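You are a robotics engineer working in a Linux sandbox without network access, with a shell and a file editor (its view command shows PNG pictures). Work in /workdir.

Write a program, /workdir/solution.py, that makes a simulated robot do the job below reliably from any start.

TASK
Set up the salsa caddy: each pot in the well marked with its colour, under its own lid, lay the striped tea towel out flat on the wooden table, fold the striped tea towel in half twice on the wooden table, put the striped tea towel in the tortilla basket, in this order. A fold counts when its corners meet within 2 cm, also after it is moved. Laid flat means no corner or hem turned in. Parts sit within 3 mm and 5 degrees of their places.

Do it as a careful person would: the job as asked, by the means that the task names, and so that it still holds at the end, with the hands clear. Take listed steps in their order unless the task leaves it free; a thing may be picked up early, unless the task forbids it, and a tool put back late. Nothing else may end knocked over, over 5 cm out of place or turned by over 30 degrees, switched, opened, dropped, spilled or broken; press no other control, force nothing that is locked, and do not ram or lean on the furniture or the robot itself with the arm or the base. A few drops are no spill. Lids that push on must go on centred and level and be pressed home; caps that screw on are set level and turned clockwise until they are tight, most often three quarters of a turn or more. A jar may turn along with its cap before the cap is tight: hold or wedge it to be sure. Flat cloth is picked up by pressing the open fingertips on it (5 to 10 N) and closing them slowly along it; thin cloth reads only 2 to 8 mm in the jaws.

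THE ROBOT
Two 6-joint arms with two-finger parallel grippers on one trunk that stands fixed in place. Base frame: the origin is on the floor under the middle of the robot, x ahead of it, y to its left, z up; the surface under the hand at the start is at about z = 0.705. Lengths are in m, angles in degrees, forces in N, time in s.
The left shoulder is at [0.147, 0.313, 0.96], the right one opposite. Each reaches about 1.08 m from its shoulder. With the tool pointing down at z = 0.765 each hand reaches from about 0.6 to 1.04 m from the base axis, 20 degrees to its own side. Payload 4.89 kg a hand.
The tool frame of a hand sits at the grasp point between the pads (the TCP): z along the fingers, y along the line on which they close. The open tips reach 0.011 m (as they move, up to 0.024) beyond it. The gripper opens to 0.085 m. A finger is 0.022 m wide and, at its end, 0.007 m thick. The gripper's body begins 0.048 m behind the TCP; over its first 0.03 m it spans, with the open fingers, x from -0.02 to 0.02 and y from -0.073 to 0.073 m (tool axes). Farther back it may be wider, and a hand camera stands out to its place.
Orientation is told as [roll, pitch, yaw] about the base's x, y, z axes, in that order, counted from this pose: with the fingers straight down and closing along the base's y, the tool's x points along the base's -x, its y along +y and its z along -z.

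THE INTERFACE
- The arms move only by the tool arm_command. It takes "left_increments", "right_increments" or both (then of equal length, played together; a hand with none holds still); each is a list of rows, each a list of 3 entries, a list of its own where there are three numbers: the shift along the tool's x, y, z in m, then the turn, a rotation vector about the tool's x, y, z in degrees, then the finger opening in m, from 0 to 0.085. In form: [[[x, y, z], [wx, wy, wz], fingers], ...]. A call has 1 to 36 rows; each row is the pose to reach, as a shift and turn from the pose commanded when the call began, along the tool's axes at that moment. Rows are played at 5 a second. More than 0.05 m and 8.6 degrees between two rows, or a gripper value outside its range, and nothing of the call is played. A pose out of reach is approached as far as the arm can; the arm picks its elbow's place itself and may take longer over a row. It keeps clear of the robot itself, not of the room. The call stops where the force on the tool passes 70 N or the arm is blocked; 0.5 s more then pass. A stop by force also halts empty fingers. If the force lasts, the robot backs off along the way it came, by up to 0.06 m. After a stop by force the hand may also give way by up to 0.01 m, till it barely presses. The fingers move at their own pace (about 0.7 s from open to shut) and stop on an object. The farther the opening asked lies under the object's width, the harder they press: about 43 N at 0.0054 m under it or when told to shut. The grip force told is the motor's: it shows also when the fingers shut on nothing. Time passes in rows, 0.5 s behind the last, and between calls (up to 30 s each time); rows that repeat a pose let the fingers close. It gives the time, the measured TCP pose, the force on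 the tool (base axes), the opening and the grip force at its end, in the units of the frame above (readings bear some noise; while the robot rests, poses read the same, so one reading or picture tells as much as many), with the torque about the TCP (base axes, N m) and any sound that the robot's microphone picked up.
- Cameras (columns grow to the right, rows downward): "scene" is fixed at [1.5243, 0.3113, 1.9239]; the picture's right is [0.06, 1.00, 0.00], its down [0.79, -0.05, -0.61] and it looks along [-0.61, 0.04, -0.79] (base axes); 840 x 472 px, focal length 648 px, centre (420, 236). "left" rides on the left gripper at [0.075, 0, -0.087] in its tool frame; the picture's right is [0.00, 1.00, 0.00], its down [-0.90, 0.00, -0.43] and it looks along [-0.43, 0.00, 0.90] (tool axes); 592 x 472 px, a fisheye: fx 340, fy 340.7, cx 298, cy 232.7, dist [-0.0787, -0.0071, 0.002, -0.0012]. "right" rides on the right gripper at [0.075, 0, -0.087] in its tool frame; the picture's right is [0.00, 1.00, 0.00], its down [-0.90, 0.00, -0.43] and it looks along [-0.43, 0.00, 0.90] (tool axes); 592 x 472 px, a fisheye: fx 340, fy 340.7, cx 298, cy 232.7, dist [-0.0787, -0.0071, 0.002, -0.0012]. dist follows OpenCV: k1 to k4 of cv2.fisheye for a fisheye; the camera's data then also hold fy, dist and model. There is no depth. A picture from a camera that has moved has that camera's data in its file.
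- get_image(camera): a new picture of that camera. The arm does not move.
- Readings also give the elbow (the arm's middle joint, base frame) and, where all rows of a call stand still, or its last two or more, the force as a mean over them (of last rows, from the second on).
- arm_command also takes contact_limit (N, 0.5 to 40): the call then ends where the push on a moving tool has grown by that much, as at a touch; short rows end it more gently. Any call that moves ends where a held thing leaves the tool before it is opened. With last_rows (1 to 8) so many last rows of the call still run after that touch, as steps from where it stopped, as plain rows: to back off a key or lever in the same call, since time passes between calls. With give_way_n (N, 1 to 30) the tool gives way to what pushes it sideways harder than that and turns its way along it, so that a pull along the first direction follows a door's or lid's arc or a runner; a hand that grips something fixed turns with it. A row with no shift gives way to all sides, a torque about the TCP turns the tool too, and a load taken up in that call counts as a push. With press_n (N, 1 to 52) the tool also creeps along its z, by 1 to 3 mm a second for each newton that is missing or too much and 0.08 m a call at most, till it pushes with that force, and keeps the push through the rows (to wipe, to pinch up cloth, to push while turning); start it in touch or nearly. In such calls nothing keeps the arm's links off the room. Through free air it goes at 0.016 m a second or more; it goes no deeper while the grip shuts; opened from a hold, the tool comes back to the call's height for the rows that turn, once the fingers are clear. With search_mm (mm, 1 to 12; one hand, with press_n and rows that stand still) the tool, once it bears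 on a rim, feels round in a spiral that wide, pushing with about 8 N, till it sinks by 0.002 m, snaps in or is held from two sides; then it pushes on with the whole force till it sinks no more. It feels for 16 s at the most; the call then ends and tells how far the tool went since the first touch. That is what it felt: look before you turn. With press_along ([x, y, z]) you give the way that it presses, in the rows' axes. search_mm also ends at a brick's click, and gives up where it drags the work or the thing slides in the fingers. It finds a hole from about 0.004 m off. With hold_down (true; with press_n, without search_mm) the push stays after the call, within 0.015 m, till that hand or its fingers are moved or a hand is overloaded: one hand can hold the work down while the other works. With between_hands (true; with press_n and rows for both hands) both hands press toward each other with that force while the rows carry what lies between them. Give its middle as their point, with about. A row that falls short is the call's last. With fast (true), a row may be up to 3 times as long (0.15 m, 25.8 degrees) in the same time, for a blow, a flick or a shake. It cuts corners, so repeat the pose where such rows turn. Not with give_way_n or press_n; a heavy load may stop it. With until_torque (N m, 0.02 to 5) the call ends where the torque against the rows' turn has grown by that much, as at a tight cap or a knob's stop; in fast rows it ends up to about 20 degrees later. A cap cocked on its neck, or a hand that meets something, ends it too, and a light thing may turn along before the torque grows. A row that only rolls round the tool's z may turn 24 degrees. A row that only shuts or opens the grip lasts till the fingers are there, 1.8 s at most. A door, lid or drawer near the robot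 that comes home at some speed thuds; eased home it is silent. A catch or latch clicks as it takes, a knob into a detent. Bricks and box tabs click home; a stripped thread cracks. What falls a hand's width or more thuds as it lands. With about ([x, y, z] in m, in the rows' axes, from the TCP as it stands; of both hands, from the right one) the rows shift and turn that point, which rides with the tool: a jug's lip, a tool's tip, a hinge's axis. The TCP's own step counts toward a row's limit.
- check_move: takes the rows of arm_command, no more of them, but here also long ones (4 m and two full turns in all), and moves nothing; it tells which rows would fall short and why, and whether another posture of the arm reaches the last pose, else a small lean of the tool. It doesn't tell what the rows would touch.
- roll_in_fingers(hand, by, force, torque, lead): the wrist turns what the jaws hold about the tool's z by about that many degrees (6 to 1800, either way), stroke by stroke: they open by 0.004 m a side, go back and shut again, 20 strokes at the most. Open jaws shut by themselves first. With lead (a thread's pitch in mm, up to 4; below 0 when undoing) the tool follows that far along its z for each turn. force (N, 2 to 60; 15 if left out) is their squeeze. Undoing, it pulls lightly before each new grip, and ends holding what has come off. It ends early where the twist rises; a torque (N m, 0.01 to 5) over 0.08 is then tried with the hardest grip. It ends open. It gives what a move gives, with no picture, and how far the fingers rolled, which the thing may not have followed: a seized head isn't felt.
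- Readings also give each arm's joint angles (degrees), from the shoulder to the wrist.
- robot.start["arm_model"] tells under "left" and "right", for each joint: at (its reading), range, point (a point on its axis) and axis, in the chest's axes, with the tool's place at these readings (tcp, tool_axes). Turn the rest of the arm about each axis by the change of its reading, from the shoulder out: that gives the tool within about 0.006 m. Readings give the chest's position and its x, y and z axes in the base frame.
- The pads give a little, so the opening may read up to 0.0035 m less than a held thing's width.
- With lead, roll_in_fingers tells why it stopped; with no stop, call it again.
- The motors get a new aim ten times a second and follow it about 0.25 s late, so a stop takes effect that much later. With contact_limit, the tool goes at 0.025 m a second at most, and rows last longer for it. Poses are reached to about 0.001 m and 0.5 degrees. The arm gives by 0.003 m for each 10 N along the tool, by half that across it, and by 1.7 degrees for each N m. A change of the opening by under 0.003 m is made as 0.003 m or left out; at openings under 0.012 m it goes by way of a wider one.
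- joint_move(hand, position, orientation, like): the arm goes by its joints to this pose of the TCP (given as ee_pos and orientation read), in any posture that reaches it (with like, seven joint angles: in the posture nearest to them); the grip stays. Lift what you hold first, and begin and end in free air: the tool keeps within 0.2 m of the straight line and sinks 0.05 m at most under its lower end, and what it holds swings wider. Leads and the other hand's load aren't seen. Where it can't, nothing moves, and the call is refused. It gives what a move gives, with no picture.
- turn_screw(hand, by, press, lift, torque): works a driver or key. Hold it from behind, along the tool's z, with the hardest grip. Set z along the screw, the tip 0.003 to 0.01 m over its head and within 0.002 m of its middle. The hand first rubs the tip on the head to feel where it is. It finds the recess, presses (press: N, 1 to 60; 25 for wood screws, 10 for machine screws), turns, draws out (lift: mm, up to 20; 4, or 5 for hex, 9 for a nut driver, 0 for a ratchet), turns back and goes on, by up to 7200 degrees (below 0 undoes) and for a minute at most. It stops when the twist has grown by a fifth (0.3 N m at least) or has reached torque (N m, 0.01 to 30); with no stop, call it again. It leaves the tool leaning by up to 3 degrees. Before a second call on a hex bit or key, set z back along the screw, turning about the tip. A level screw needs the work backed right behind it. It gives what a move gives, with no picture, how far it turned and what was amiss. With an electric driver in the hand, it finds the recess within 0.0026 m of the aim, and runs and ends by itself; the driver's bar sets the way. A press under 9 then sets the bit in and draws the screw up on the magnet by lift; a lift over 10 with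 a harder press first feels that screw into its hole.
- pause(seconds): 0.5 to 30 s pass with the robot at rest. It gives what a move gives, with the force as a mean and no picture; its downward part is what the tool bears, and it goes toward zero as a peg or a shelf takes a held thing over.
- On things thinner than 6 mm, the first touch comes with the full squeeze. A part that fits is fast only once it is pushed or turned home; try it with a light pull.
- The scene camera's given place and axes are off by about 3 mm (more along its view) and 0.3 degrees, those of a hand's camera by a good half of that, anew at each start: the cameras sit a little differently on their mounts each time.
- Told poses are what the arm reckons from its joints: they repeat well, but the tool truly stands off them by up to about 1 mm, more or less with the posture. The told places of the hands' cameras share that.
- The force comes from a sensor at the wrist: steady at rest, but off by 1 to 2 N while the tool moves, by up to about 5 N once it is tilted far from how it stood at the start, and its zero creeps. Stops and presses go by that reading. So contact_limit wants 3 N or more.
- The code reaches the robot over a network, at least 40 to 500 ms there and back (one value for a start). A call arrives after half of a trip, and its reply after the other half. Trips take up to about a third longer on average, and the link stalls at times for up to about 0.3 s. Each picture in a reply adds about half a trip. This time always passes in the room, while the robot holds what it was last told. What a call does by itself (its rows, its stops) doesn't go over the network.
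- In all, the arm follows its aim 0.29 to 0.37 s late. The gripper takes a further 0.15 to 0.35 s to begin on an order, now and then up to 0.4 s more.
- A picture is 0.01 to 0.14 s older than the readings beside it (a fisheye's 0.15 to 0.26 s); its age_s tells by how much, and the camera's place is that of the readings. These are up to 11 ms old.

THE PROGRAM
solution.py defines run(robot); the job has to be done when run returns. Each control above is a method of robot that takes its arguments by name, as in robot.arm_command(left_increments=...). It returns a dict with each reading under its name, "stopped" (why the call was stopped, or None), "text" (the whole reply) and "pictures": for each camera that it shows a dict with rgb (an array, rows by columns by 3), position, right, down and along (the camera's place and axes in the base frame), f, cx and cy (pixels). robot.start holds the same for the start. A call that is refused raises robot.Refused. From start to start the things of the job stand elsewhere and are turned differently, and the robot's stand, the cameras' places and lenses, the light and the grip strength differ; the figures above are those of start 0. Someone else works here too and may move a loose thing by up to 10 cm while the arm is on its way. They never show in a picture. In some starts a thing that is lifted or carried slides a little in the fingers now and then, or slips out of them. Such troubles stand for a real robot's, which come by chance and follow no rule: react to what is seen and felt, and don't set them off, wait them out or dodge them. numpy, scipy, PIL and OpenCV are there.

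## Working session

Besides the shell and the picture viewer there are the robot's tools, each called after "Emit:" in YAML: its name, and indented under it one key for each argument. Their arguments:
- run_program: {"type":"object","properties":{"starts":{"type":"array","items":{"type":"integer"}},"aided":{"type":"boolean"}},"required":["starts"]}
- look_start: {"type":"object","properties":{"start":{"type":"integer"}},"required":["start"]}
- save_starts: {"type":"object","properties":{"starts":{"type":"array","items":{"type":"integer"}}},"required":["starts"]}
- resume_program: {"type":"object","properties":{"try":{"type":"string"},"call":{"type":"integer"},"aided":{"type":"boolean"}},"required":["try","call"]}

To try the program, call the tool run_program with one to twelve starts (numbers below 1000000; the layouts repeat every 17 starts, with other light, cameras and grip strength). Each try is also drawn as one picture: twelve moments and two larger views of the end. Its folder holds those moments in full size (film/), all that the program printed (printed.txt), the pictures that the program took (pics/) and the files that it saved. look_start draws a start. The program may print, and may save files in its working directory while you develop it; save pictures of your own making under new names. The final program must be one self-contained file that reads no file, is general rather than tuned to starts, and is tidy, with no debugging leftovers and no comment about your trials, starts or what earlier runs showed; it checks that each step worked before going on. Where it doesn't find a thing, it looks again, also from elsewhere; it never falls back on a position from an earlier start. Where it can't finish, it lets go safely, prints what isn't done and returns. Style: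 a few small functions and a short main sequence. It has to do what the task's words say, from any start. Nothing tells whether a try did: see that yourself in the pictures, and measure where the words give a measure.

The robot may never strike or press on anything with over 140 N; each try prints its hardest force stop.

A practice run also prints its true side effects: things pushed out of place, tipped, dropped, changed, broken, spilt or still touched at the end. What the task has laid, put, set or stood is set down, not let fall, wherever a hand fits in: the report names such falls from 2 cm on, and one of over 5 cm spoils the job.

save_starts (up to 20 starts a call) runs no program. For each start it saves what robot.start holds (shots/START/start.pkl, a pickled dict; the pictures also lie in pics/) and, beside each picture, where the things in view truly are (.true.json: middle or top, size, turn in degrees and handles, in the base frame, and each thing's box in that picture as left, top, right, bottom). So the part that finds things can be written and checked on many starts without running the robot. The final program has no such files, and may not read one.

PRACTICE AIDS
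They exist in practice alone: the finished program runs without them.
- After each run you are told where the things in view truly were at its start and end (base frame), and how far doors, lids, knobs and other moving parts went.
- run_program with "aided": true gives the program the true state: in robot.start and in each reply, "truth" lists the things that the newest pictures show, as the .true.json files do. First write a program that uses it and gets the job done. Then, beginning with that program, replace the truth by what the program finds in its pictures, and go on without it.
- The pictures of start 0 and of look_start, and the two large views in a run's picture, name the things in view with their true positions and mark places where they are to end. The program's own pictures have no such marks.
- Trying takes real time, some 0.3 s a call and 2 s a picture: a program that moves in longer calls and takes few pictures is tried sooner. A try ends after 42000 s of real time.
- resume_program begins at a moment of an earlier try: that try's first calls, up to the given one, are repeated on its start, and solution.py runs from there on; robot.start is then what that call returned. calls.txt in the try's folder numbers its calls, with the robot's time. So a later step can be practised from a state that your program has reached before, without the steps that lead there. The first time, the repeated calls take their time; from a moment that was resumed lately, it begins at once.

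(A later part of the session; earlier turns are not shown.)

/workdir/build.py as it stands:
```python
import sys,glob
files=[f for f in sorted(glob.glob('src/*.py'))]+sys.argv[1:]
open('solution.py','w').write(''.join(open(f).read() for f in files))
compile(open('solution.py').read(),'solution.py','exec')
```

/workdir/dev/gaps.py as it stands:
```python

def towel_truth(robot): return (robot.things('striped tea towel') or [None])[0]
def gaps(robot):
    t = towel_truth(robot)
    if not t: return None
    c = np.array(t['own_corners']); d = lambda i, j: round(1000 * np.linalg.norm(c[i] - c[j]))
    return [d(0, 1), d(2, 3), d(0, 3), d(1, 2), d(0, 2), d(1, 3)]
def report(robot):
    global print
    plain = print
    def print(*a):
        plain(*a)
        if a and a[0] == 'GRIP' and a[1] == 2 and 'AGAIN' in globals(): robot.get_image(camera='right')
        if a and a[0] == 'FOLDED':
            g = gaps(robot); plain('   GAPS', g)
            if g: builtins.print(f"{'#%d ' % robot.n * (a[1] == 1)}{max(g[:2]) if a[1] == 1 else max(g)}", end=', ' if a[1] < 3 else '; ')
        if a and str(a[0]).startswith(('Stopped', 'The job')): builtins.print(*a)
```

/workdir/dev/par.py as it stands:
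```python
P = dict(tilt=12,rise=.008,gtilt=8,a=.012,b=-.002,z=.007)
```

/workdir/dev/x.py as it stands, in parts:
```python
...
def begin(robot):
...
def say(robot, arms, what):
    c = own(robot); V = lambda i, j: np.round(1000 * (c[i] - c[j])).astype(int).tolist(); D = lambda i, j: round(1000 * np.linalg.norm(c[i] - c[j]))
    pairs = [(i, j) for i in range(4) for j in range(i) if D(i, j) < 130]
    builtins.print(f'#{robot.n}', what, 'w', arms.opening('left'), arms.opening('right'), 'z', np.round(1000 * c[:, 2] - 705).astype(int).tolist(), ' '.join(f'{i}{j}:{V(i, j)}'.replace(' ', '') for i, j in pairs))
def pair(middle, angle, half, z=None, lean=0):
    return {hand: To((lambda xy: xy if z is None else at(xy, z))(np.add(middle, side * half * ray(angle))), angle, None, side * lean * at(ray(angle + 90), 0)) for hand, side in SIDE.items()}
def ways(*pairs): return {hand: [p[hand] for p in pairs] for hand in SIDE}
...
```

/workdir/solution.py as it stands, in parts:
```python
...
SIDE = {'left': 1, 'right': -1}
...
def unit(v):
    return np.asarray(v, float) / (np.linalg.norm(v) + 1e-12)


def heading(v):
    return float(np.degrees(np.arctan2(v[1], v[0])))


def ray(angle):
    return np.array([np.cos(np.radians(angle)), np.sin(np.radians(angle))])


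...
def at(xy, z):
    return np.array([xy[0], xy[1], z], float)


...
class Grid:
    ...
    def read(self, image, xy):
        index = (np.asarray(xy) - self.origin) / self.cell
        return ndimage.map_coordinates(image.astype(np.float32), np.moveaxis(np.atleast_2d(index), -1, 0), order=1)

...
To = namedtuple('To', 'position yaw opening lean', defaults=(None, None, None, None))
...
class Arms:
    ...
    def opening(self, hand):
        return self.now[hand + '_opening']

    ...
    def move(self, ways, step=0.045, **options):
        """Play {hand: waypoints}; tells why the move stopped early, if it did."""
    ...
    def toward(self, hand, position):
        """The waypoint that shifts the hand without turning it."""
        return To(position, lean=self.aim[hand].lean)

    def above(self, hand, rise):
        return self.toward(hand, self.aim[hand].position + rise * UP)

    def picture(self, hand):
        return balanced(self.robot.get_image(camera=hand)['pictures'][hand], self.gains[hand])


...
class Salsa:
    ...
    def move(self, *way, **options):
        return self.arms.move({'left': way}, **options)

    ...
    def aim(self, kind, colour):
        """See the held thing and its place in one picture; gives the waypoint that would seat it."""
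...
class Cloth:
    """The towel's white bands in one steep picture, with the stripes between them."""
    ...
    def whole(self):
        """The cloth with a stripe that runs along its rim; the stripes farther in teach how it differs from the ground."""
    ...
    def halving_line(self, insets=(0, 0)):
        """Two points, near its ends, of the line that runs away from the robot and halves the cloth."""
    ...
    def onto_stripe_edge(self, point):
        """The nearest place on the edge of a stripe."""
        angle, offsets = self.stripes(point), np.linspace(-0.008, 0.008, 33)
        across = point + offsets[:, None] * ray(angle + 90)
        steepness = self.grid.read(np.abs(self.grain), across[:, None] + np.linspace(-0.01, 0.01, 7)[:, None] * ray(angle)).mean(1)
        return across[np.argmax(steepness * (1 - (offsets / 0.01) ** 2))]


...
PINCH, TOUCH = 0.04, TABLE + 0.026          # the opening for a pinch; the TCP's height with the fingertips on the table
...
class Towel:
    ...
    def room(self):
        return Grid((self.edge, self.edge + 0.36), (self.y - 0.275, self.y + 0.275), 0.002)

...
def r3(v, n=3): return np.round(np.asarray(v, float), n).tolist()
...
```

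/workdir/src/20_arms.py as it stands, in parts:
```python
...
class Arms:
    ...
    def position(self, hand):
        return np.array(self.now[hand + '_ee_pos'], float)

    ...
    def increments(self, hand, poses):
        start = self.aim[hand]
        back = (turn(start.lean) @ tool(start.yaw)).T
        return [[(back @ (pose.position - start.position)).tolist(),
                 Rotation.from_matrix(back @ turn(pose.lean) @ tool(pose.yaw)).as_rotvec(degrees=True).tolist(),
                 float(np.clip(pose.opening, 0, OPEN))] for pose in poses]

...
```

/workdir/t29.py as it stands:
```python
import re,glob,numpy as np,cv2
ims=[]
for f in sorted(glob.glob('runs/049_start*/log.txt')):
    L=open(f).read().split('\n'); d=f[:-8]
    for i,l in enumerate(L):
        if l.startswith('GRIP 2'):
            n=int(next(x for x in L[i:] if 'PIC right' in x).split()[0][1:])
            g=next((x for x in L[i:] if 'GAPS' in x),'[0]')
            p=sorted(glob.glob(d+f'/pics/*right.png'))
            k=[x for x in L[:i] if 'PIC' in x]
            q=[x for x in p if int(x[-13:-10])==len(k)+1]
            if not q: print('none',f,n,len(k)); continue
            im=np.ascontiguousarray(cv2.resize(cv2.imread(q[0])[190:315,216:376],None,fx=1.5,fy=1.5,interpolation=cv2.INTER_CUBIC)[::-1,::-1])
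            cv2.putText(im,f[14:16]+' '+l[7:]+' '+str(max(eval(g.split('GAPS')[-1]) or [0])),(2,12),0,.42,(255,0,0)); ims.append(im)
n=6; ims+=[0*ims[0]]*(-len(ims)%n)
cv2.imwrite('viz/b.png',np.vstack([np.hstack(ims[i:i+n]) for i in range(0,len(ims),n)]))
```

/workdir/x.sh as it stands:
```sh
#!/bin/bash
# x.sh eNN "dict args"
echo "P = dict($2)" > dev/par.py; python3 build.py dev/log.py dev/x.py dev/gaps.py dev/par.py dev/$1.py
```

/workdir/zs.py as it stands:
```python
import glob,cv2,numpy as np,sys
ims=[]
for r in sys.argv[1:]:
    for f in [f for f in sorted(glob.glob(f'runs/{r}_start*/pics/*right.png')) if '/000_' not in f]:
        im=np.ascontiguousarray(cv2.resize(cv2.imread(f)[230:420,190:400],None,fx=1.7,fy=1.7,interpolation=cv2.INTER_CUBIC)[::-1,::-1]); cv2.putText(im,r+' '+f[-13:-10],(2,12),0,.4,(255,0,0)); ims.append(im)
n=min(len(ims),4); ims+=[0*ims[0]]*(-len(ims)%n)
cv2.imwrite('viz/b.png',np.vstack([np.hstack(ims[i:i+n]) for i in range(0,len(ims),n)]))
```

```bash
cd /workdir; ls runs/049_start62/pics | head -30 | tr '\n' ' '; sed -i 's/int(x\[-13:-10\])==len(k)+1/int(x[-13:-10])==n/' t29.py; python3 t29.py
```

```text
000_left.json 000_left.png 000_right.json 000_right.png 000_scene.json 000_scene.png 003_left.json 003_left.png 005_left.json 005_left.png 008_left.json 008_left.png 010_left.json 010_left.png 012_left.json 012_left.png 028_left.json 028_left.png 047_left.json 047_left.png 066_left.json 066_left.png 083_left.json 083_left.png 085_left.json 085_left.png 093_right.json 093_right.png 101_left.json 101_left.png none runs/049_start62/log.txt 71 10
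none runs/049_start62/log.txt 207 26
none runs/049_start64/log.txt 98 13
none runs/049_start64/log.txt 110 16
none runs/049_start64/log.txt 254 34
none runs/049_start64/log.txt 266 37
none runs/049_start64/log.txt 278 40
none runs/049_start65/log.txt 93 12
none runs/049_start65/log.txt 105 15
none runs/049_start65/log.txt 254 30
none runs/049_start65/log.txt 266 33
none runs/049_start65/log.txt 278 36
none runs/049_start66/log.txt 135 15
none runs/049_start66/log.txt 147 18
none runs/049_start67/log.txt 234 23
none runs/049_start68/log.txt 104 13
none runs/049_start68/log.txt 268 31
none runs/049_start69/log.txt 132 16
none runs/049_start70/log.txt 146 16
none runs/049_start70/log.txt 233 26
none runs/049_start71/log.txt 79 11
none runs/049_start71/log.txt 180 22
none runs/049_start71/log.txt 278 33
none runs/049_start71/log.txt 290 36
none runs/049_start72/log.txt 149 16
none runs/049_start73/log.txt 79 11
none runs/049_start73/log.txt 152 20
none runs/049_start73/log.txt 304 36Traceback (most recent call last):
  File "/workdir/t29.py", line 15, in <module>
    n=6; ims+=[0*ims[0]]*(-len(ims)%n)
                 ~~~^^^
IndexError: list index out of range
```

View /workdir/viz/b.png

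```text
read_image /workdir/viz/b.png failed: ret.returncode=1, ret.stderr=b'convert: the picture is 1360x4452 pixels; each side may be at most 4096\n'
```

```bash
cd /workdir; sed -i "s/q=\[x for x in p if int(x\[-13:-10\])==n\]/q=p[1+sum('PIC right' in x for x in k):]/" t29.py; python3 t29.py; grep -c "PIC right" runs/049_start62/log.txt; ls runs/049_start62/pics/*right.png | wc -l
```

```text
8
9
```

View /workdir/viz/b.png

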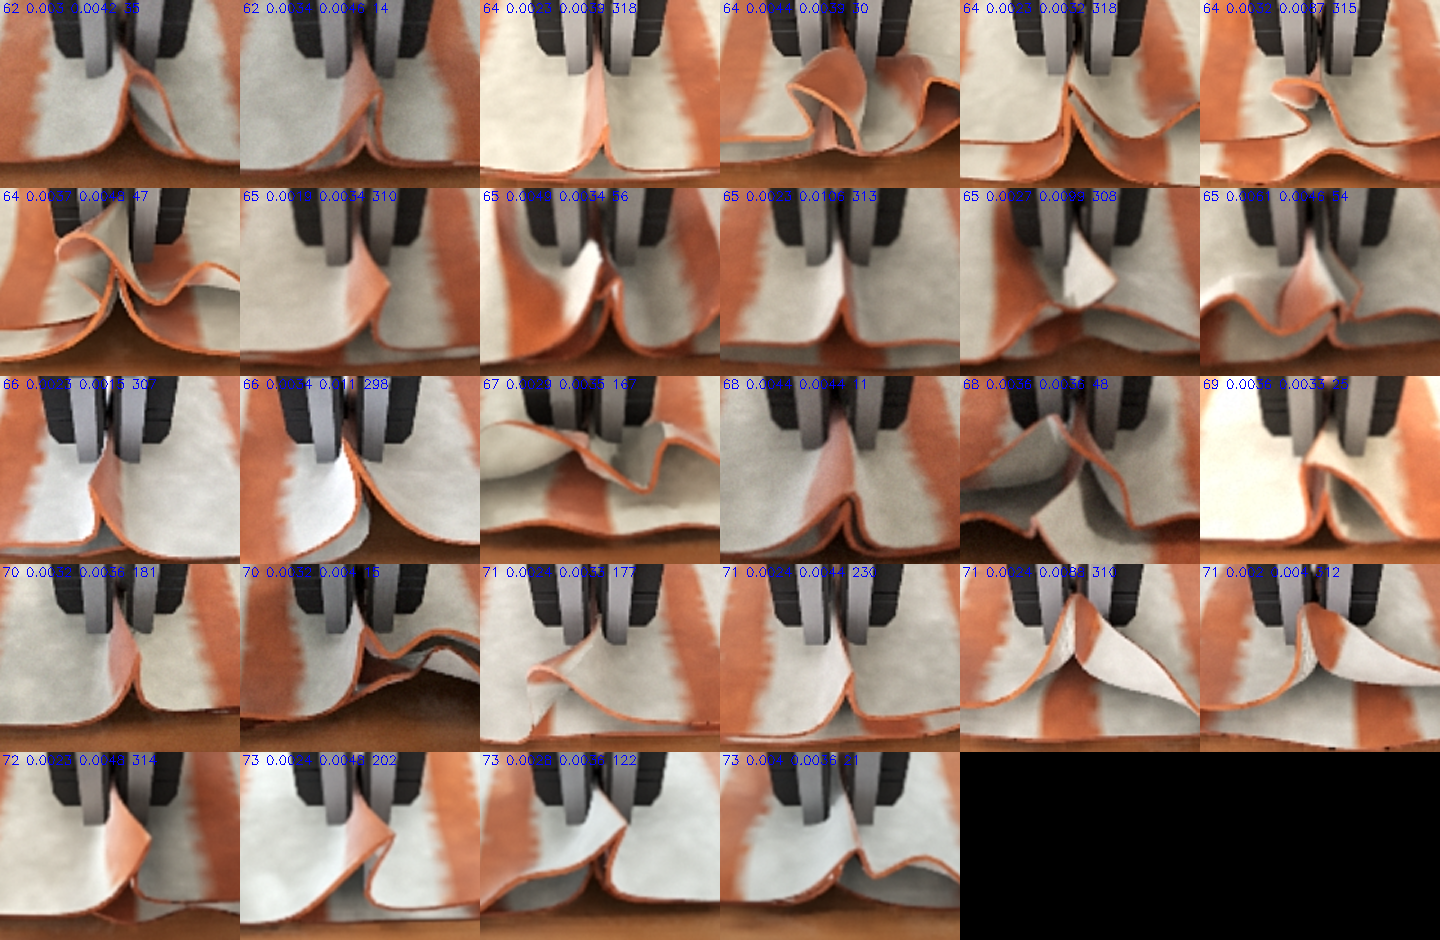

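```bash
cd /workdir; cat > dev/e41.py <<'E'
def run(robot):
    robot, arms, t = begin(robot)
    cloth = Cloth(arms.picture('left'), t.room()).whole()
    near, far = [cloth.onto_stripe_edge(p) for p in cloth.halving_line((0.031, 0.02))]
    way = unit(far - near); angle = heading(way); near, far = near - 0.031 * way, far + 0.02 * way
    say(robot, arms, f'{P} near {r3(near)} far {r3(far)}')
    lean = P.get('lean', 20); R = lambda *w, **k: arms.move({'right': list(w)}, **k)
    L = -lean * at(ray(angle + 90), 0); spot = near + P.get('at', 0.04) * way
    arms.move({'left': [To(at(far + (0.03, 0), TOUCH + 0.2), angle, 0.04, -L)], 'right': [To(at(spot, TOUCH + r), angle, P.get('wide', 0.04), L) for r in (0.1, 0.012)]})
    R(arms.above('right', -0.02), step=0.005, contact_limit=3)
    R(To(), To(), press_n=3)
    R(arms.toward('right', arms.aim['right'].position + P['push'] * at(way, 0)), To(), step=0.004, press_n=3); say(robot, arms, 'pushed')
    R(arms.above('right', 0.012)); say(robot, arms, 'lifted')
    near, far = near + P['inset'] * way, far - P.get('spine', 0.014) * way
    O = {'right': P['opening'], 'left': P.get('far', P['opening'])}; middle, half = (near + far) / 2, np.linalg.norm(far - near) / 2
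    B = lambda f, **k: arms.move({h: f(h) for h in SIDE}, **k); force = P.get('force', 6)
    arms.move({h: [w._replace(opening=O[h]) for w in ws] for h, ws in ways(pair(middle, angle, half, TOUCH + 0.012, lean)).items()}); arms.picture('right')
    B(lambda h: [arms.above(h, -0.02)], step=0.005, contact_limit=4)
    B(lambda h: [To(), To()], press_n=force)
    B(lambda h: [To(opening=o) for o in np.linspace(O[h], P.get('until', 0.012), P.get('rows', 3) + 1)[1:]], press_n=force); w = arms.opening('left'), arms.opening('right'); arms.picture('right')
    B(lambda h: [arms.above(h, 0.003)._replace(opening=0)]); say(robot, arms, f'gathered {w}'); arms.picture('right')
    arms.move(ways(pair(middle, angle, half, TOUCH + 0.17, lean)), step=0.025); say(robot, arms, 'hang'); arms.picture('right')
E
./x.sh e41 "push=.012,inset=.005,opening=.04"; python3 -c "import ast;ast.parse(open('solution.py').read())"
```

```text
(no output)
```

Emit:
resume_program:
  try: "036_start39"
  call: 74
  aided: true

```text
start 39: the program ran to its end; ended at 173 s after 16 calls; force stops 0; side effects: taco towel is still touched; picture: runs/050_start39/film.png
truly, at the start (base frame, m): salsa pot middle [0.668, 0.537, 0.738], turned 88.0 degrees; salsa lid middle [0.574, 0.394, 0.726], turned -50.0 degrees; salsa pot middle [0.686, 0.415, 0.738], turned -78.0 degrees; salsa lid middle [0.568, 0.658, 0.726], turned 167.0 degrees; salsa pot middle [0.668, 0.665, 0.736], turned 127.0 degrees; salsa lid middle [0.57, 0.539, 0.728], turned -133.0 degrees; striped tea towel middle [0.519, 0.18, 0.73], its own corners [[0.504, 0.141, 0.706], [0.494, 0.3, 0.706], [0.535, 0.242, 0.706], [0.531, 0.019, 0.706]], 22% lying open; wooden table top [0.686, -0.136, 0.705],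 turned 0.0 degrees; tortilla basket top [0.79, 0.19, 0.709], turned -87.0 degrees; salsa caddy middle [0.467, 0.52, 0.717], turned -90.0 degrees; salsa pot board middle [0.635, 0.531, 0.709], turned -87.0 degrees; coffee mill crank middle [0.69, -0.337, 0.903], turned to 0.0 degrees (shut 0.0, open 360.0); tortilla basket middle [0.79, 0.19, 0.725], turned -87.0 degrees
truly, at the end (base frame, m): salsa pot middle [0.668, 0.537, 0.738], turned 88.0 degrees; salsa lid middle [0.574, 0.394, 0.726], turned -50.0 degrees; salsa pot middle [0.686, 0.415, 0.738], turned -78.0 degrees; salsa lid middle [0.568, 0.658, 0.726], turned 167.0 degrees; salsa pot middle [0.668, 0.665, 0.736], turned 127.0 degrees; salsa lid middle [0.57, 0.539, 0.728], turned -133.0 degrees; striped tea towel middle [0.508, 0.121, 0.793], its own corners [[0.437, 0.095, 0.706], [0.39, 0.11, 0.737], [0.39, 0.134, 0.733], [0.489, 0.199, 0.706]], 13% lying open; wooden table top [0.686, -0.136, 0.705], turned 0.0 degrees; tortilla basket top [0.824, 0.185, 0.709], turned -90.0 degrees; tortilla basket middle [0.824, 0.185, 0.725], turned -90.0 degrees; coffee pad middle [0.8, -0.175, 0.723], turned 0.0 degrees; coffee pad middle [0.8, -0.175, 0.711], turned 0.0 degrees; coffee mill middle [0.69, -0.27, 0.788], turned -90.0 degrees; coffee mill drawer middle [0.668, -0.27, 0.737], slid to 0.0 (shut 0.0, open 0.075); teal gym shorts middle [0.47, -0.283, 0.74], its own corners (two of the hem, then the upper outer ends) [[0.519, -0.294, 0.706], [0.514, -0.177, 0.706], [0.403, -0.164, 0.71], [0.38, -0.312, 0.707]], the middle of its top edge [0.449, -0.206, 0.706], 18% lying open; salsa caddy middle [0.467, 0.52, 0.717], turned -90.0 degrees
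truly, parts that move: coffee mill crank turns from 0 (shut) to 360 (open) degrees: 0 at the start, 0 to 0 on the way, 0 at the end; coffee mill drawer slides from 0 (shut) to 75 (open) mm: 0 at the start, 0 to 0 on the way, 0 at the end
#1 {'push': 0.012, 'inset': 0.005, 'opening': 0.04} near [0.384, 0.121] far [0.602, 0.117] w 0.0848 0.0851 z [1, 3, 3, 1] 10:[-2,4,2] 32:[3,-3,-2]
#5 pushed w 0.04 0.0397 z [1, 3, 3, 1] 10:[-2,3,2] 32:[3,-4,-2]
#6 lifted w 0.04 0.0397 z [1, 3, 3, 1] 10:[-2,3,2] 32:[3,-4,-2]
#13 gathered (0.0112, 0.0109) w 0.0032 0.0029 z [1, 3, 3, 1] 10:[-2,5,2] 32:[4,-3,-2]
#15 hang w 0.0032 0.0029 z [1, 32, 28, 2] 10:[-48,16,31] 20:[-47,37,27] 21:[1,21,-4] 30:[51,104,1] 32:[98,67,-26]
```

```bash
cd /workdir; python3 zs.py 050; grep -v TOWEL runs/050_start39/log.txt | cut -c1-170
```

```text
#1 PIC left
#2 t=155/12 l [0.6322,0.1169,0.9316] o=[0.0,19.9,-0.9] F=[-0.1,0.6,-0.3] w=0.04 g=0.0  
#2 t=155/12 r [0.4237,0.1204,0.743] o=[0.0,-20.0,-1.4] F=[-0.1,-0.1,1.1] w=0.0397 g=0.1  
#3 t=156/20 r [0.4241,0.1203,0.732] o=[0.0,-20.1,-1.4] F=[-0.4,0.7,2.6] w=0.0397 g=0.7 {'contact_limit': 3} stopped in row 5 (right hand): the force on the tool changed b
#4 t=158/29 r [0.4241,0.1203,0.732] o=[0.0,-20.1,-1.4] F=[0.3,0.3,2.4] w=0.0397 g=0.1 {'press_n': 3} 
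#5 t=159/44 r [0.4351,0.1202,0.7333] o=[0.0,-20.1,-1.4] F=[-0.4,0.7,1.5] w=0.0397 g=0.0 {'press_n': 3} 
#6 t=160/53 r [0.435,0.1203,0.7445] o=[0.0,-20.1,-1.4] F=[0.6,0.7,0.8] w=0.0397 g=0.1  
#7 t=162/59 l [0.5885,0.1164,0.7441] o=[0.0,19.9,-0.9] F=[0.3,0.8,0.0] w=0.04 g=0.0  
#7 t=162/59 r [0.3891,0.1207,0.7424] o=[-0.1,-19.8,-0.8] F=[0.5,0.6,0.6] w=0.0397 g=0.0  
#8 PIC right
#9 t=164/75 l [0.5885,0.1171,0.7317] o=[0.0,19.9,-0.9] F=[0.2,0.4,1.1] w=0.04 g=0.5 {'contact_limit': 4} stopped in row 5 (left hand): the force on the tool changed by as
#9 t=164/75 r [0.3898,0.121,0.731] o=[-0.1,-19.7,-0.8] F=[0.6,0.3,1.8] w=0.0397 g=0.1 {'contact_limit': 4} stopped in row 5 (left hand): the force on the tool changed by 
#10 t=166/91 l [0.5883,0.117,0.7314] o=[0.0,19.8,-0.9] F=[1.1,1.2,4.5] w=0.04 g=0.3 {'press_n': 6} 
#10 t=166/91 r [0.3898,0.121,0.7307] o=[0.0,-19.8,-0.8] F=[1.0,-0.3,5.0] w=0.0397 g=0.1 {'press_n': 6} 
#11 t=168/121 l [0.5887,0.1166,0.733] o=[-0.1,19.8,-0.9] F=[0.6,0.1,7.6] w=0.0112 g=1.4 {'press_n': 6} 
#11 t=168/121 r [0.3905,0.1216,0.7322] o=[0.1,-19.9,-0.9] F=[1.1,-0.5,7.6] w=0.0109 g=0.3 {'press_n': 6} 
#12 PIC right
#13 t=170/151 l [0.5878,0.1165,0.7332] o=[-0.2,19.8,-0.9] F=[-0.2,0.4,0.1] w=0.0032 g=34.0  
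#13 t=170/151 r [0.3899,0.121,0.7332] o=[0.1,-20.0,-0.9] F=[0.4,0.7,3.6] w=0.0029 g=9.3  
#14 PIC right
#15 t=172/185 l [0.5887,0.1172,0.9004] o=[0.0,20.1,-1.3] F=[-0.1,0.7,-1.4] w=0.0032 g=33.7  
#15 t=172/185 r [0.3881,0.1199,0.8999] o=[0.3,-20.0,-1.4] F=[0.8,0.0,0.4] w=0.0029 g=8.6  
#16 PIC right
```

View /workdir/viz/b.png

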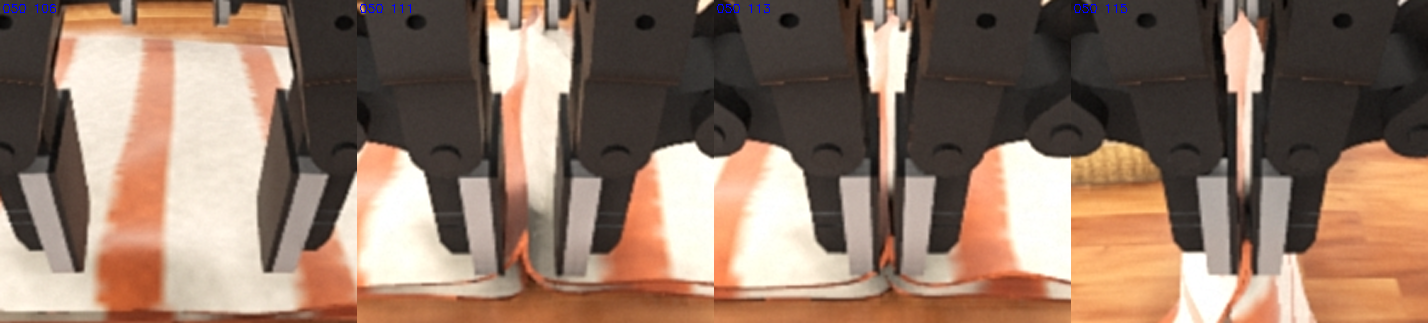

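```bash
cd /workdir; cat > dev/e42.py <<'E'
def run(robot):
    robot, arms, t = begin(robot)
    near, far = np.array([0.384, 0.121]), np.array([0.602, 0.117])
    way = unit(far - near); angle = heading(way)
    R = lambda *w, **k: arms.move({'right': list(w)}, **k)
    arms.move({'left': [To(at(far + (0.05, 0.1), TOUCH + 0.3), angle, 0.04)]})
    for lean, force, wide, at_, push in P['tests']:
        L = -lean * at(ray(angle + 90), 0); spot = near + at_ * way
        R(*[To(at(spot, TOUCH + r), angle, wide, L) for r in (0.04, 0.012)])
        R(arms.above('right', -0.025), step=0.005, contact_limit=3)
        R(To(), To(), press_n=force); arms.picture('right')
        R(arms.toward('right', arms.aim['right'].position + push * at(way, 0)), To(), step=0.004, press_n=force); say(robot, arms, f'pushed F {arms.force("right")} {arms.position("right")}'); arms.picture('right')
        R(arms.above('right', 0.012)); say(robot, arms, 'lifted'); arms.picture('right')
E
./x.sh e42 "tests=[(20,6,.04,.02,.014),(0,6,.04,.03,.014)]"
```

```text
(no output)
```

Emit:
resume_program:
  try: "036_start39"
  call: 74
  aided: true

```text
start 39: the program ran to its end; ended at 171 s after 17 calls; force stops 0; side effects: none; picture: runs/051_start39/film.png
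truly, at the start (base frame, m): salsa pot middle [0.668, 0.537, 0.738], turned 88.0 degrees; salsa lid middle [0.574, 0.394, 0.726], turned -50.0 degrees; salsa pot middle [0.686, 0.415, 0.738], turned -78.0 degrees; salsa lid middle [0.568, 0.658, 0.726], turned 167.0 degrees; salsa pot middle [0.668, 0.665, 0.736], turned 127.0 degrees; salsa lid middle [0.57, 0.539, 0.728], turned -133.0 degrees; striped tea towel middle [0.519, 0.18, 0.73], its own corners [[0.504, 0.141, 0.706], [0.494, 0.3, 0.706], [0.535, 0.242, 0.706], [0.531, 0.019, 0.706]], 22% lying open; wooden table top [0.686, -0.136, 0.705], turned 0.0 degrees; tortilla basket top [0.79, 0.19, 0.709], turned -87.0 degrees; salsa caddy middle [0.467, 0.52, 0.717], turned -90.0 degrees; salsa pot board middle [0.635, 0.531, 0.709], turned -87.0 degrees; coffee mill crank middle [0.69, -0.337, 0.903], turned to 0.0 degrees (shut 0.0, open 360.0); tortilla basket middle [0.79, 0.19, 0.725], turned -87.0 degrees
truly, at the end (base frame, m): salsa pot middle [0.668, 0.537, 0.738], turned 88.0 degrees; salsa lid middle [0.574, 0.394, 0.726], turned -50.0 degrees; salsa pot middle [0.686, 0.415, 0.738], turned -78.0 degrees; salsa lid middle [0.568, 0.658, 0.726], turned 167.0 degrees; salsa pot middle [0.668, 0.665, 0.736], turned 127.0 degrees; salsa lid middle [0.57, 0.539, 0.728], turned -133.0 degrees; striped tea towel middle [0.491, 0.12, 0.707], its own corners [[0.387, -0.035, 0.706], [0.386, -0.032, 0.708], [0.39, 0.28, 0.708], [0.393, 0.276, 0.706]], 49% lying open; wooden table top [0.686, -0.136, 0.705], turned 0.0 degrees; tortilla basket top [0.824, 0.185, 0.709], turned -90.0 degrees; tortilla basket middle [0.824, 0.185, 0.725], turned -90.0 degrees; salsa caddy middle [0.467, 0.52, 0.717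], turned -90.0 degrees; teal gym shorts middle [0.47, -0.283, 0.74], its own corners (two of the hem, then the upper outer ends) [[0.519, -0.294, 0.706], [0.514, -0.177, 0.706], [0.403, -0.164, 0.71], [0.38, -0.312, 0.707]], the middle of its top edge [0.449, -0.206, 0.706], 18% lying open
truly, parts that move: coffee mill crank turns from 0 (shut) to 360 (open) degrees: 0 at the start, 0 to 0 on the way, 0 at the end; coffee mill drawer slides from 0 (shut) to 75 (open) mm: 0 at the start, 0 to 0 on the way, 0 at the end
#6 pushed F [-0.4  0.6  2.3] [0.4175 0.1201 0.731 ] w 0.0403 0.04 z [1, 3, 3, 1] 10:[-1,4,2] 32:[3,-3,-2]
#8 lifted w 0.0403 0.04 z [1, 3, 3, 1] 10:[-1,4,2] 32:[3,-3,-2]
#14 pushed F [-1.9  1.   5.9] [0.4274 0.1206 0.7301] w 0.0403 0.04 z [1, 3, 3, 1] 10:[-1,5,2] 32:[3,-3,-2]
#16 lifted w 0.0403 0.0397 z [1, 3, 3, 1] 10:[-1,3,2] 32:[3,-4,-2]
```

```bash
cd /workdir; cat > zs.py <<'E'
import glob,cv2,numpy as np,sys
ims=[]
for r in sys.argv[1:]:
    for f in [f for f in sorted(glob.glob(f'runs/{r}_start*/pics/*right.png')) if '/000_' not in f]:
        im=np.ascontiguousarray(cv2.resize(cv2.imread(f)[160:340,150:446],None,fx=1.5,fy=1.5,interpolation=cv2.INTER_CUBIC)[::-1,::-1]); cv2.putText(im,r+' '+f[-13:-10],(2,12),0,.4,(255,0,0)); ims.append(im)
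n=min(len(ims),3); ims+=[0*ims[0]]*(-len(ims)%n)
cv2.imwrite('viz/b.png',np.vstack([np.hstack(ims[i:i+n]) for i in range(0,len(ims),n)]))
E
python3 zs.py 051
```

```text
(no output)
```

View /workdir/viz/b.png

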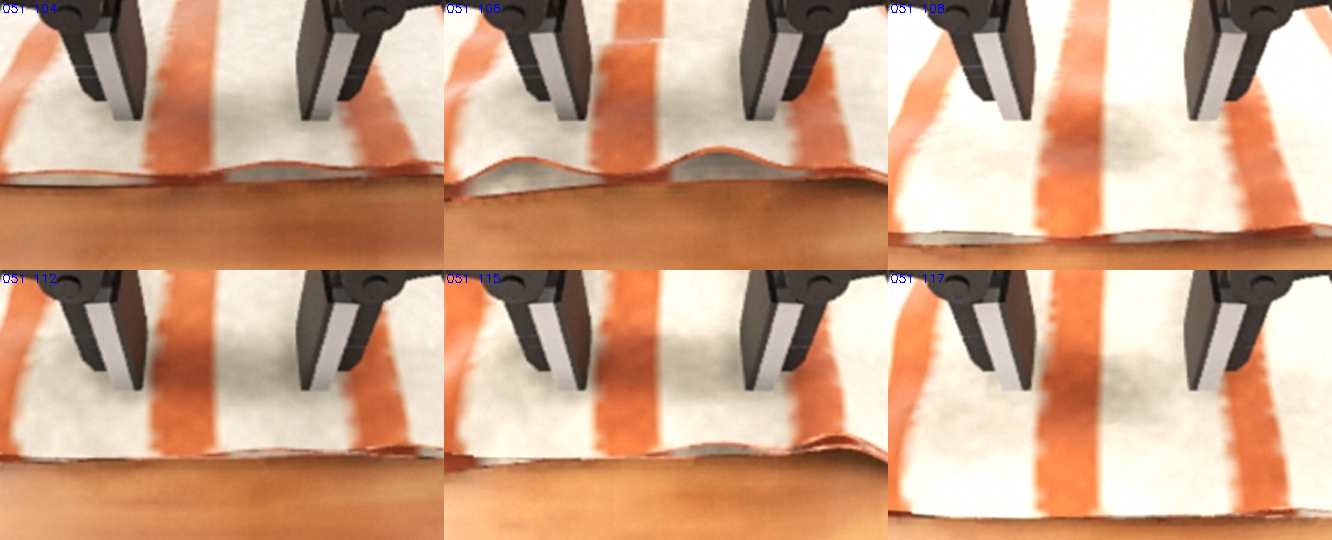

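```bash
cd /workdir; cat > dev/e43.py <<'E'
def run(robot):
    robot, arms, t = begin(robot)
    near, far = np.array([0.384, 0.121]), np.array([0.602, 0.117])
    way = unit(far - near); angle = heading(way)
    R = lambda *w, **k: arms.move({'right': list(w)}, **k)
    arms.move({'left': [To(at(far + (0.05, 0.1), TOUCH + 0.3), angle, 0.04)]})
    L = -P['lean'] * at(ray(angle + 90), 0); spot = near + P['inset'] * way + (0, P.get('dy', 0)); force = P['force']
    R(*[To(at(spot, TOUCH + r), angle, P['steps'][0], L) for r in (0.04, 0.012)])
    R(arms.above('right', -0.035), step=0.005, contact_limit=3)
    R(To(), To(), To(), press_n=force); arms.picture('right')
    for o in P['steps'][1:]:
        R(To(opening=o), To(), press_n=force); say(robot, arms, f'F {arms.force("right")} {arms.position("right")}'); arms.picture('right')
E
./x.sh e43 "lean=0,inset=.014,force=8,steps=[.085,.077,.069,.058,.04,.02]"
```

```text
(no output)
```

Emit:
resume_program:
  try: "036_start39"
  call: 74
  aided: true

```text
start 39: the program ran to its end; ended at 170 s after 15 calls; force stops 0; side effects: taco towel is still touched; picture: runs/052_start39/film.png
truly, at the start (base frame, m): salsa pot middle [0.668, 0.537, 0.738], turned 88.0 degrees; salsa lid middle [0.574, 0.394, 0.726], turned -50.0 degrees; salsa pot middle [0.686, 0.415, 0.738], turned -78.0 degrees; salsa lid middle [0.568, 0.658, 0.726], turned 167.0 degrees; salsa pot middle [0.668, 0.665, 0.736], turned 127.0 degrees; salsa lid middle [0.57, 0.539, 0.728], turned -133.0 degrees; striped tea towel middle [0.519, 0.18, 0.73], its own corners [[0.504, 0.141, 0.706], [0.494, 0.3, 0.706], [0.535, 0.242, 0.706], [0.531, 0.019, 0.706]], 22% lying open; wooden table top [0.686, -0.136, 0.705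], turned 0.0 degrees; tortilla basket top [0.79, 0.19, 0.709], turned -87.0 degrees; salsa caddy middle [0.467, 0.52, 0.717], turned -90.0 degrees; salsa pot board middle [0.635, 0.531, 0.709], turned -87.0 degrees; coffee mill crank middle [0.69, -0.337, 0.903], turned to 0.0 degrees (shut 0.0, open 360.0); tortilla basket middle [0.79, 0.19, 0.725], turned -87.0 degrees
truly, at the end (base frame, m): salsa pot middle [0.668, 0.537, 0.738], turned 88.0 degrees; salsa lid middle [0.574, 0.394, 0.726], turned -50.0 degrees; salsa pot middle [0.686, 0.415, 0.738], turned -78.0 degrees; salsa lid middle [0.568, 0.658, 0.726], turned 167.0 degrees; salsa pot middle [0.668, 0.665, 0.736], turned 127.0 degrees; salsa lid middle [0.57, 0.539, 0.728], turned -133.0 degrees; striped tea towel middle [0.481, 0.121, 0.709], its own corners [[0.371, 0.0, 0.706], [0.369, 0.004, 0.708], [0.367, 0.245, 0.708], [0.371, 0.242, 0.706]], 45% lying open; wooden table top [0.686, -0.136, 0.705], turned 0.0 degrees; tortilla basket top [0.824, 0.185, 0.709], turned -90.0 degrees; tortilla basket middle [0.824, 0.185, 0.725], turned -90.0 degrees; salsa caddy middle [0.467, 0.52, 0.717], turned -90.0 degrees; teal gym shorts middle [0.47, -0.283, 0.74], its own corners (two of the hem, then the upper outer ends) [[0.519, -0.294, 0.706], [0.514, -0.177, 0.706], [0.403, -0.164, 0.71], [0.38, -0.312, 0.707]], the middle of its top edge [0.449, -0.206, 0.706], 18% lying open
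truly, parts that move: coffee mill crank turns from 0 (shut) to 360 (open) degrees: 0 at the start, 0 to 0 on the way, 0 at the end; coffee mill drawer slides from 0 (shut) to 75 (open) mm: 0 at the start, 0 to 0 on the way, 0 at the end
#6 F [ 1.6 -0.5  9.8] [0.3983 0.1212 0.7217] w 0.0403 0.0765 z [1, 3, 3, 1] 10:[-2,4,2] 32:[4,-3,-2]
#8 F [ 1.4 -0.5  9.7] [0.3983 0.1213 0.7244] w 0.0403 0.0675 z [1, 3, 3, 1] 10:[-2,4,2] 32:[3,-3,-2]
#10 F [1.6 0.4 7.4] [0.3983 0.1211 0.7267] w 0.0403 0.0582 z [1, 3, 3, 1] 10:[-2,4,2] 32:[3,-2,-2]
#12 F [ 0.9 -0.5  8.3] [0.3982 0.1215 0.7301] w 0.0403 0.04 z [1, 3, 3, 1] 10:[-2,4,2] 32:[4,-2,-2]
#14 F [ 1.1 -0.2  8.3] [0.3979 0.121  0.7314] w 0.0403 0.0195 z [1, 3, 3, 1] 10:[-2,4,2] 32:[4,-3,-2]
```

```bash
cd /workdir; sed -i 's/\[160:340,150:446\],None,fx=1.5,fy=1.5/[170:330,130:466],None,fx=1.4,fy=1.4/' zs.py; python3 zs.py 052
```

```text
(no output)
```

View /workdir/viz/b.png

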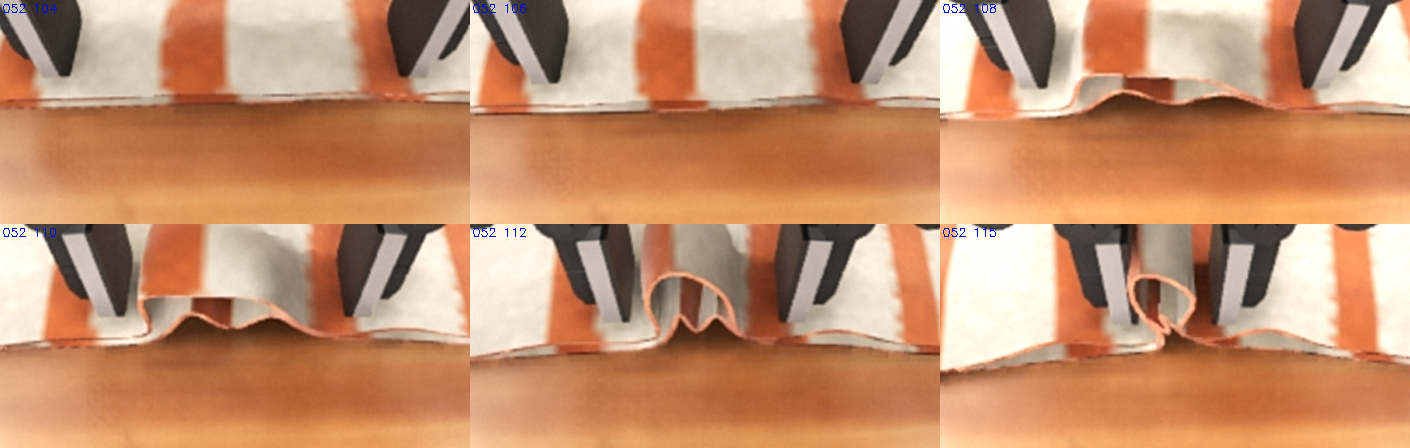

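```bash
cd /workdir; cat >> dev/e43.py <<'E'
    R(arms.above('right', 0.003)._replace(opening=0)); arms.picture('right')
    R(arms.above('right', 0.05), step=0.02); say(robot, arms, 'up'); arms.picture('right')
E
./x.sh e43 "lean=0,inset=.014,force=8,steps=[.052,.04,.026,.012]"
```

```text
(no output)
```

Emit:
resume_program:
  try: "036_start39"
  call: 74
  aided: true

```text
start 39: the program ran to its end; ended at 172 s after 15 calls; force stops 0; side effects: taco towel is still touched; picture: runs/053_start39/film.png
truly, at the start (base frame, m): salsa pot middle [0.668, 0.537, 0.738], turned 88.0 degrees; salsa lid middle [0.574, 0.394, 0.726], turned -50.0 degrees; salsa pot middle [0.686, 0.415, 0.738], turned -78.0 degrees; salsa lid middle [0.568, 0.658, 0.726], turned 167.0 degrees; salsa pot middle [0.668, 0.665, 0.736], turned 127.0 degrees; salsa lid middle [0.57, 0.539, 0.728], turned -133.0 degrees; striped tea towel middle [0.519, 0.18, 0.73], its own corners [[0.504, 0.141, 0.706], [0.494, 0.3, 0.706], [0.535, 0.242, 0.706], [0.531, 0.019, 0.706]], 22% lying open; wooden table top [0.686, -0.136, 0.705], turned 0.0 degrees; tortilla basket top [0.79, 0.19, 0.709], turned -87.0 degrees; salsa caddy middle [0.467, 0.52, 0.717], turned -90.0 degrees; salsa pot board middle [0.635, 0.531, 0.709], turned -87.0 degrees; coffee mill crank middle [0.69, -0.337, 0.903], turned to 0.0 degrees (shut 0.0, open 360.0); tortilla basket middle [0.79, 0.19, 0.725], turned -87.0 degrees
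truly, at the end (base frame, m): salsa pot middle [0.668, 0.537, 0.738], turned 88.0 degrees; salsa lid middle [0.574, 0.394, 0.726], turned -50.0 degrees; salsa pot middle [0.686, 0.415, 0.738], turned -78.0 degrees; salsa lid middle [0.568, 0.658, 0.726], turned 167.0 degrees; salsa pot middle [0.668, 0.665, 0.736], turned 127.0 degrees; salsa lid middle [0.57, 0.539, 0.728], turned -133.0 degrees; striped tea towel middle [0.475, 0.119, 0.716], its own corners [[0.365, -0.003, 0.706], [0.363, 0.002, 0.708], [0.362, 0.245, 0.708], [0.367, 0.243, 0.706]], 44% lying open; wooden table top [0.686, -0.136, 0.705], turned 0.0 degrees; tortilla basket top [0.824, 0.185, 0.709], turned -90.0 degrees; tortilla basket middle [0.824, 0.185, 0.725], turned -90.0 degrees; teal gym shorts middle [0.47, -0.283, 0.74], its own corners (two of the hem, then the upper outer ends) [[0.519, -0.294, 0.706], [0.514, -0.177, 0.706], [0.403, -0.164, 0.71], [0.38, -0.312, 0.707]], the middle of its top edge [0.449, -0.206, 0.706], 18% lying open; salsa caddy middle [0.467, 0.52, 0.717], turned -90.0 degrees
truly, parts that move: coffee mill crank turns from 0 (shut) to 360 (open) degrees: 0 at the start, 0 to 0 on the way, 0 at the end; coffee mill drawer slides from 0 (shut) to 75 (open) mm: 0 at the start, 0 to 0 on the way, 0 at the end
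#6 F [0.8 0.8 8.1] [0.3978 0.1208 0.7304] w 0.0403 0.0387 z [1, 3, 3, 1] 10:[-1,4,2] 32:[3,-3,-2]
#8 F [-0.6 -0.8  7.1] [0.398  0.1212 0.7316] w 0.0403 0.0243 z [1, 3, 3, 1] 10:[-1,4,2] 32:[4,-4,-2]
#10 F [ 0.8 -0.8  7.2] [0.3979 0.1213 0.732 ] w 0.0403 0.0131 z [1, 3, 3, 1] 10:[-2,5,2] 32:[3,-3,-2]
#14 up w 0.0403 0.0048 z [1, 3, 3, 1] 10:[-2,5,2] 32:[5,-2,-2]
```

```bash
cd /workdir; python3 zs.py 053
```

```text
(no output)
```

View /workdir/viz/b.png

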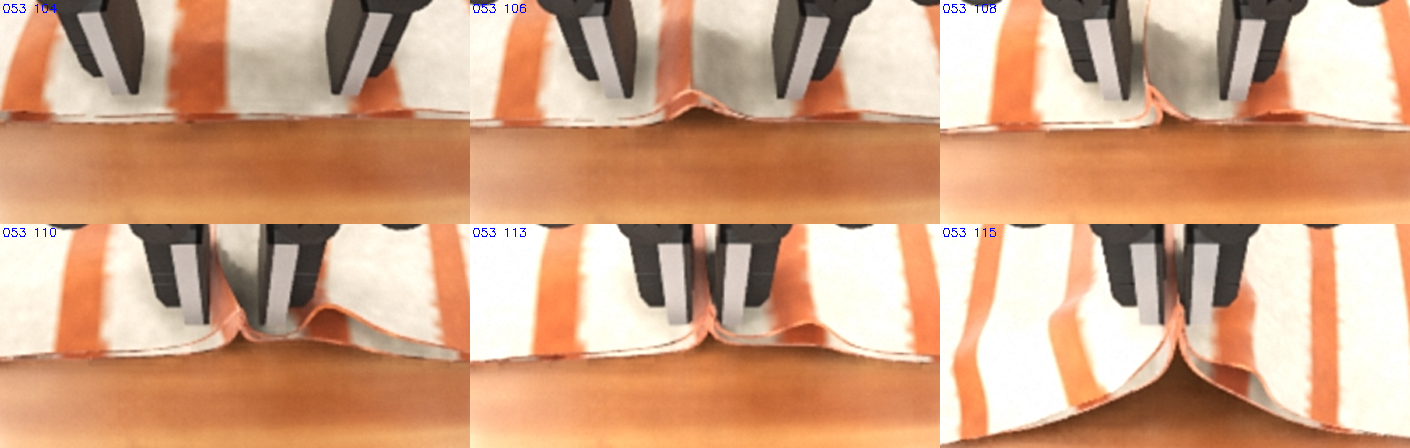

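```bash
cd /workdir; cat > dev/e44.py <<'E'
def run(robot):
    robot, arms, t = begin(robot); rob = robot.r
    def check(poses):
        r = rob.check_move(**{h + '_increments': arms.increments(h, [p._replace(opening=0.04) for p in ps]) for h, ps in poses.items()})
        return r['text']
    first = True
    for x, y in ((0.398, 0.12), (0.55, 0.27), (0.55, 0.12), (0.398, 0.27)):
        for d in (0.185,):
            out = []
            for lr, ll in ((0, 0), (0, 10), (0, 20), (0, 30), (5, 20)):
                s = at(ray(90), 0)
                text = check({'right': [To(at((x, y), z), 0, None, -lr * s) for z in (0.85, 0.73)], 'left': [To(at((x + d + e, y), z), 0, None, ll * s) for e, z in ((0.05, 0.85), (0, 0.73))]})
                print(x, y, d, lr, ll, text)
                out.append(f'{lr},{ll}:' + text[:60])
            builtins.print(x, y, out)
E
./x.sh e44 ""
```

```text
(no output)
```

Emit:
resume_program:
  try: "036_start39"
  call: 74
  aided: true

```text
start 39: the program ran to its end; ended at 155 s after 20 calls; force stops 0; side effects: none; picture: runs/054_start39/film.png
truly, at the start (base frame, m): salsa pot middle [0.668, 0.537, 0.738], turned 88.0 degrees; salsa lid middle [0.574, 0.394, 0.726], turned -50.0 degrees; salsa pot middle [0.686, 0.415, 0.738], turned -78.0 degrees; salsa lid middle [0.568, 0.658, 0.726], turned 167.0 degrees; salsa pot middle [0.668, 0.665, 0.736], turned 127.0 degrees; salsa lid middle [0.57, 0.539, 0.728], turned -133.0 degrees; striped tea towel middle [0.519, 0.18, 0.73], its own corners [[0.504, 0.141, 0.706], [0.494, 0.3, 0.706], [0.535, 0.242, 0.706], [0.531, 0.019, 0.706]], 22% lying open; wooden table top [0.686, -0.136, 0.705], turned 0.0 degrees; tortilla basket top [0.79, 0.19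, 0.709], turned -87.0 degrees; salsa caddy middle [0.467, 0.52, 0.717], turned -90.0 degrees; salsa pot board middle [0.635, 0.531, 0.709], turned -87.0 degrees; coffee mill crank middle [0.69, -0.337, 0.903], turned to 0.0 degrees (shut 0.0, open 360.0); tortilla basket middle [0.79, 0.19, 0.725], turned -87.0 degrees
truly, at the end (base frame, m): salsa pot middle [0.668, 0.537, 0.738], turned 88.0 degrees; salsa lid middle [0.574, 0.394, 0.726], turned -50.0 degrees; salsa pot middle [0.686, 0.415, 0.738], turned -78.0 degrees; salsa lid middle [0.568, 0.658, 0.726], turned 167.0 degrees; salsa pot middle [0.668, 0.665, 0.736], turned 127.0 degrees; salsa lid middle [0.57, 0.539, 0.728], turned -133.0 degrees; striped tea towel middle [0.488, 0.12, 0.707], its own corners [[0.385, -0.037, 0.706], [0.383, -0.033, 0.708], [0.387, 0.281, 0.708], [0.39, 0.278, 0.706]], 49% lying open; wooden table top [0.686, -0.136, 0.705], turned 0.0 degrees; tortilla basket top [0.824, 0.185, 0.709], turned -90.0 degrees; coffee mill crank middle [0.69, -0.337, 0.903], turned to 0.0 degrees (shut 0.0, open 360.0); teal gym shorts middle [0.47, -0.283, 0.74], its own corners (two of the hem, then the upper outer ends) [[0.519, -0.294, 0.706], [0.514, -0.177, 0.706], [0.403, -0.164, 0.71], [0.38, -0.312, 0.707]], the middle of its top edge [0.449, -0.206, 0.706], 18% lying open; coffee mill middle [0.69, -0.27, 0.788], turned -90.0 degrees; coffee mill drawer middle [0.668, -0.27, 0.737], slid to 0.0 (shut 0.0, open 0.075); mug middle [0.644, -0.431, 0.751], turned 150.0 degrees; tortilla basket middle [0.824, 0.185, 0.725], turned -90.0 degrees
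truly, parts that move: coffee mill crank turns from 0 (shut) to 360 (open) degrees: 0 at the start, 0 to 0 on the way, 0 at the end; coffee mill drawer slides from 0 (shut) to 75 (open) mm: 0 at the start, 0 to 0 on the way, 0 at the end
0.398 0.12 ['0,0:left hand would fall short: row 2 (row 2: the arm would meet', '0,10:every row is in reach', '0,20:every row is in reach', '0,30:every row is in reach', '5,20:every row is in reach']
0.55 0.27 ['0,0:left hand would fall short: row 2 (row 2: the arm would meet', '0,10:every row is in reach', '0,20:every row is in reach', '0,30:left hand would fall short: row 1 (row 1: the arm would meet', '5,20:every row is in reach']
0.55 0.12 ['0,0:left hand would fall short: row 2 (row 2: the arm would meet', '0,10:every row is in reach', '0,20:every row is in reach', '0,30:every row is in reach', '5,20:every row is in reach']
0.398 0.27 ['0,0:left hand would fall short: row 2 (row 2: the arm would meet', '0,10:every row is in reach', '0,20:every row is in reach', '0,30:every row is in reach', '5,20:every row is in reach']
```

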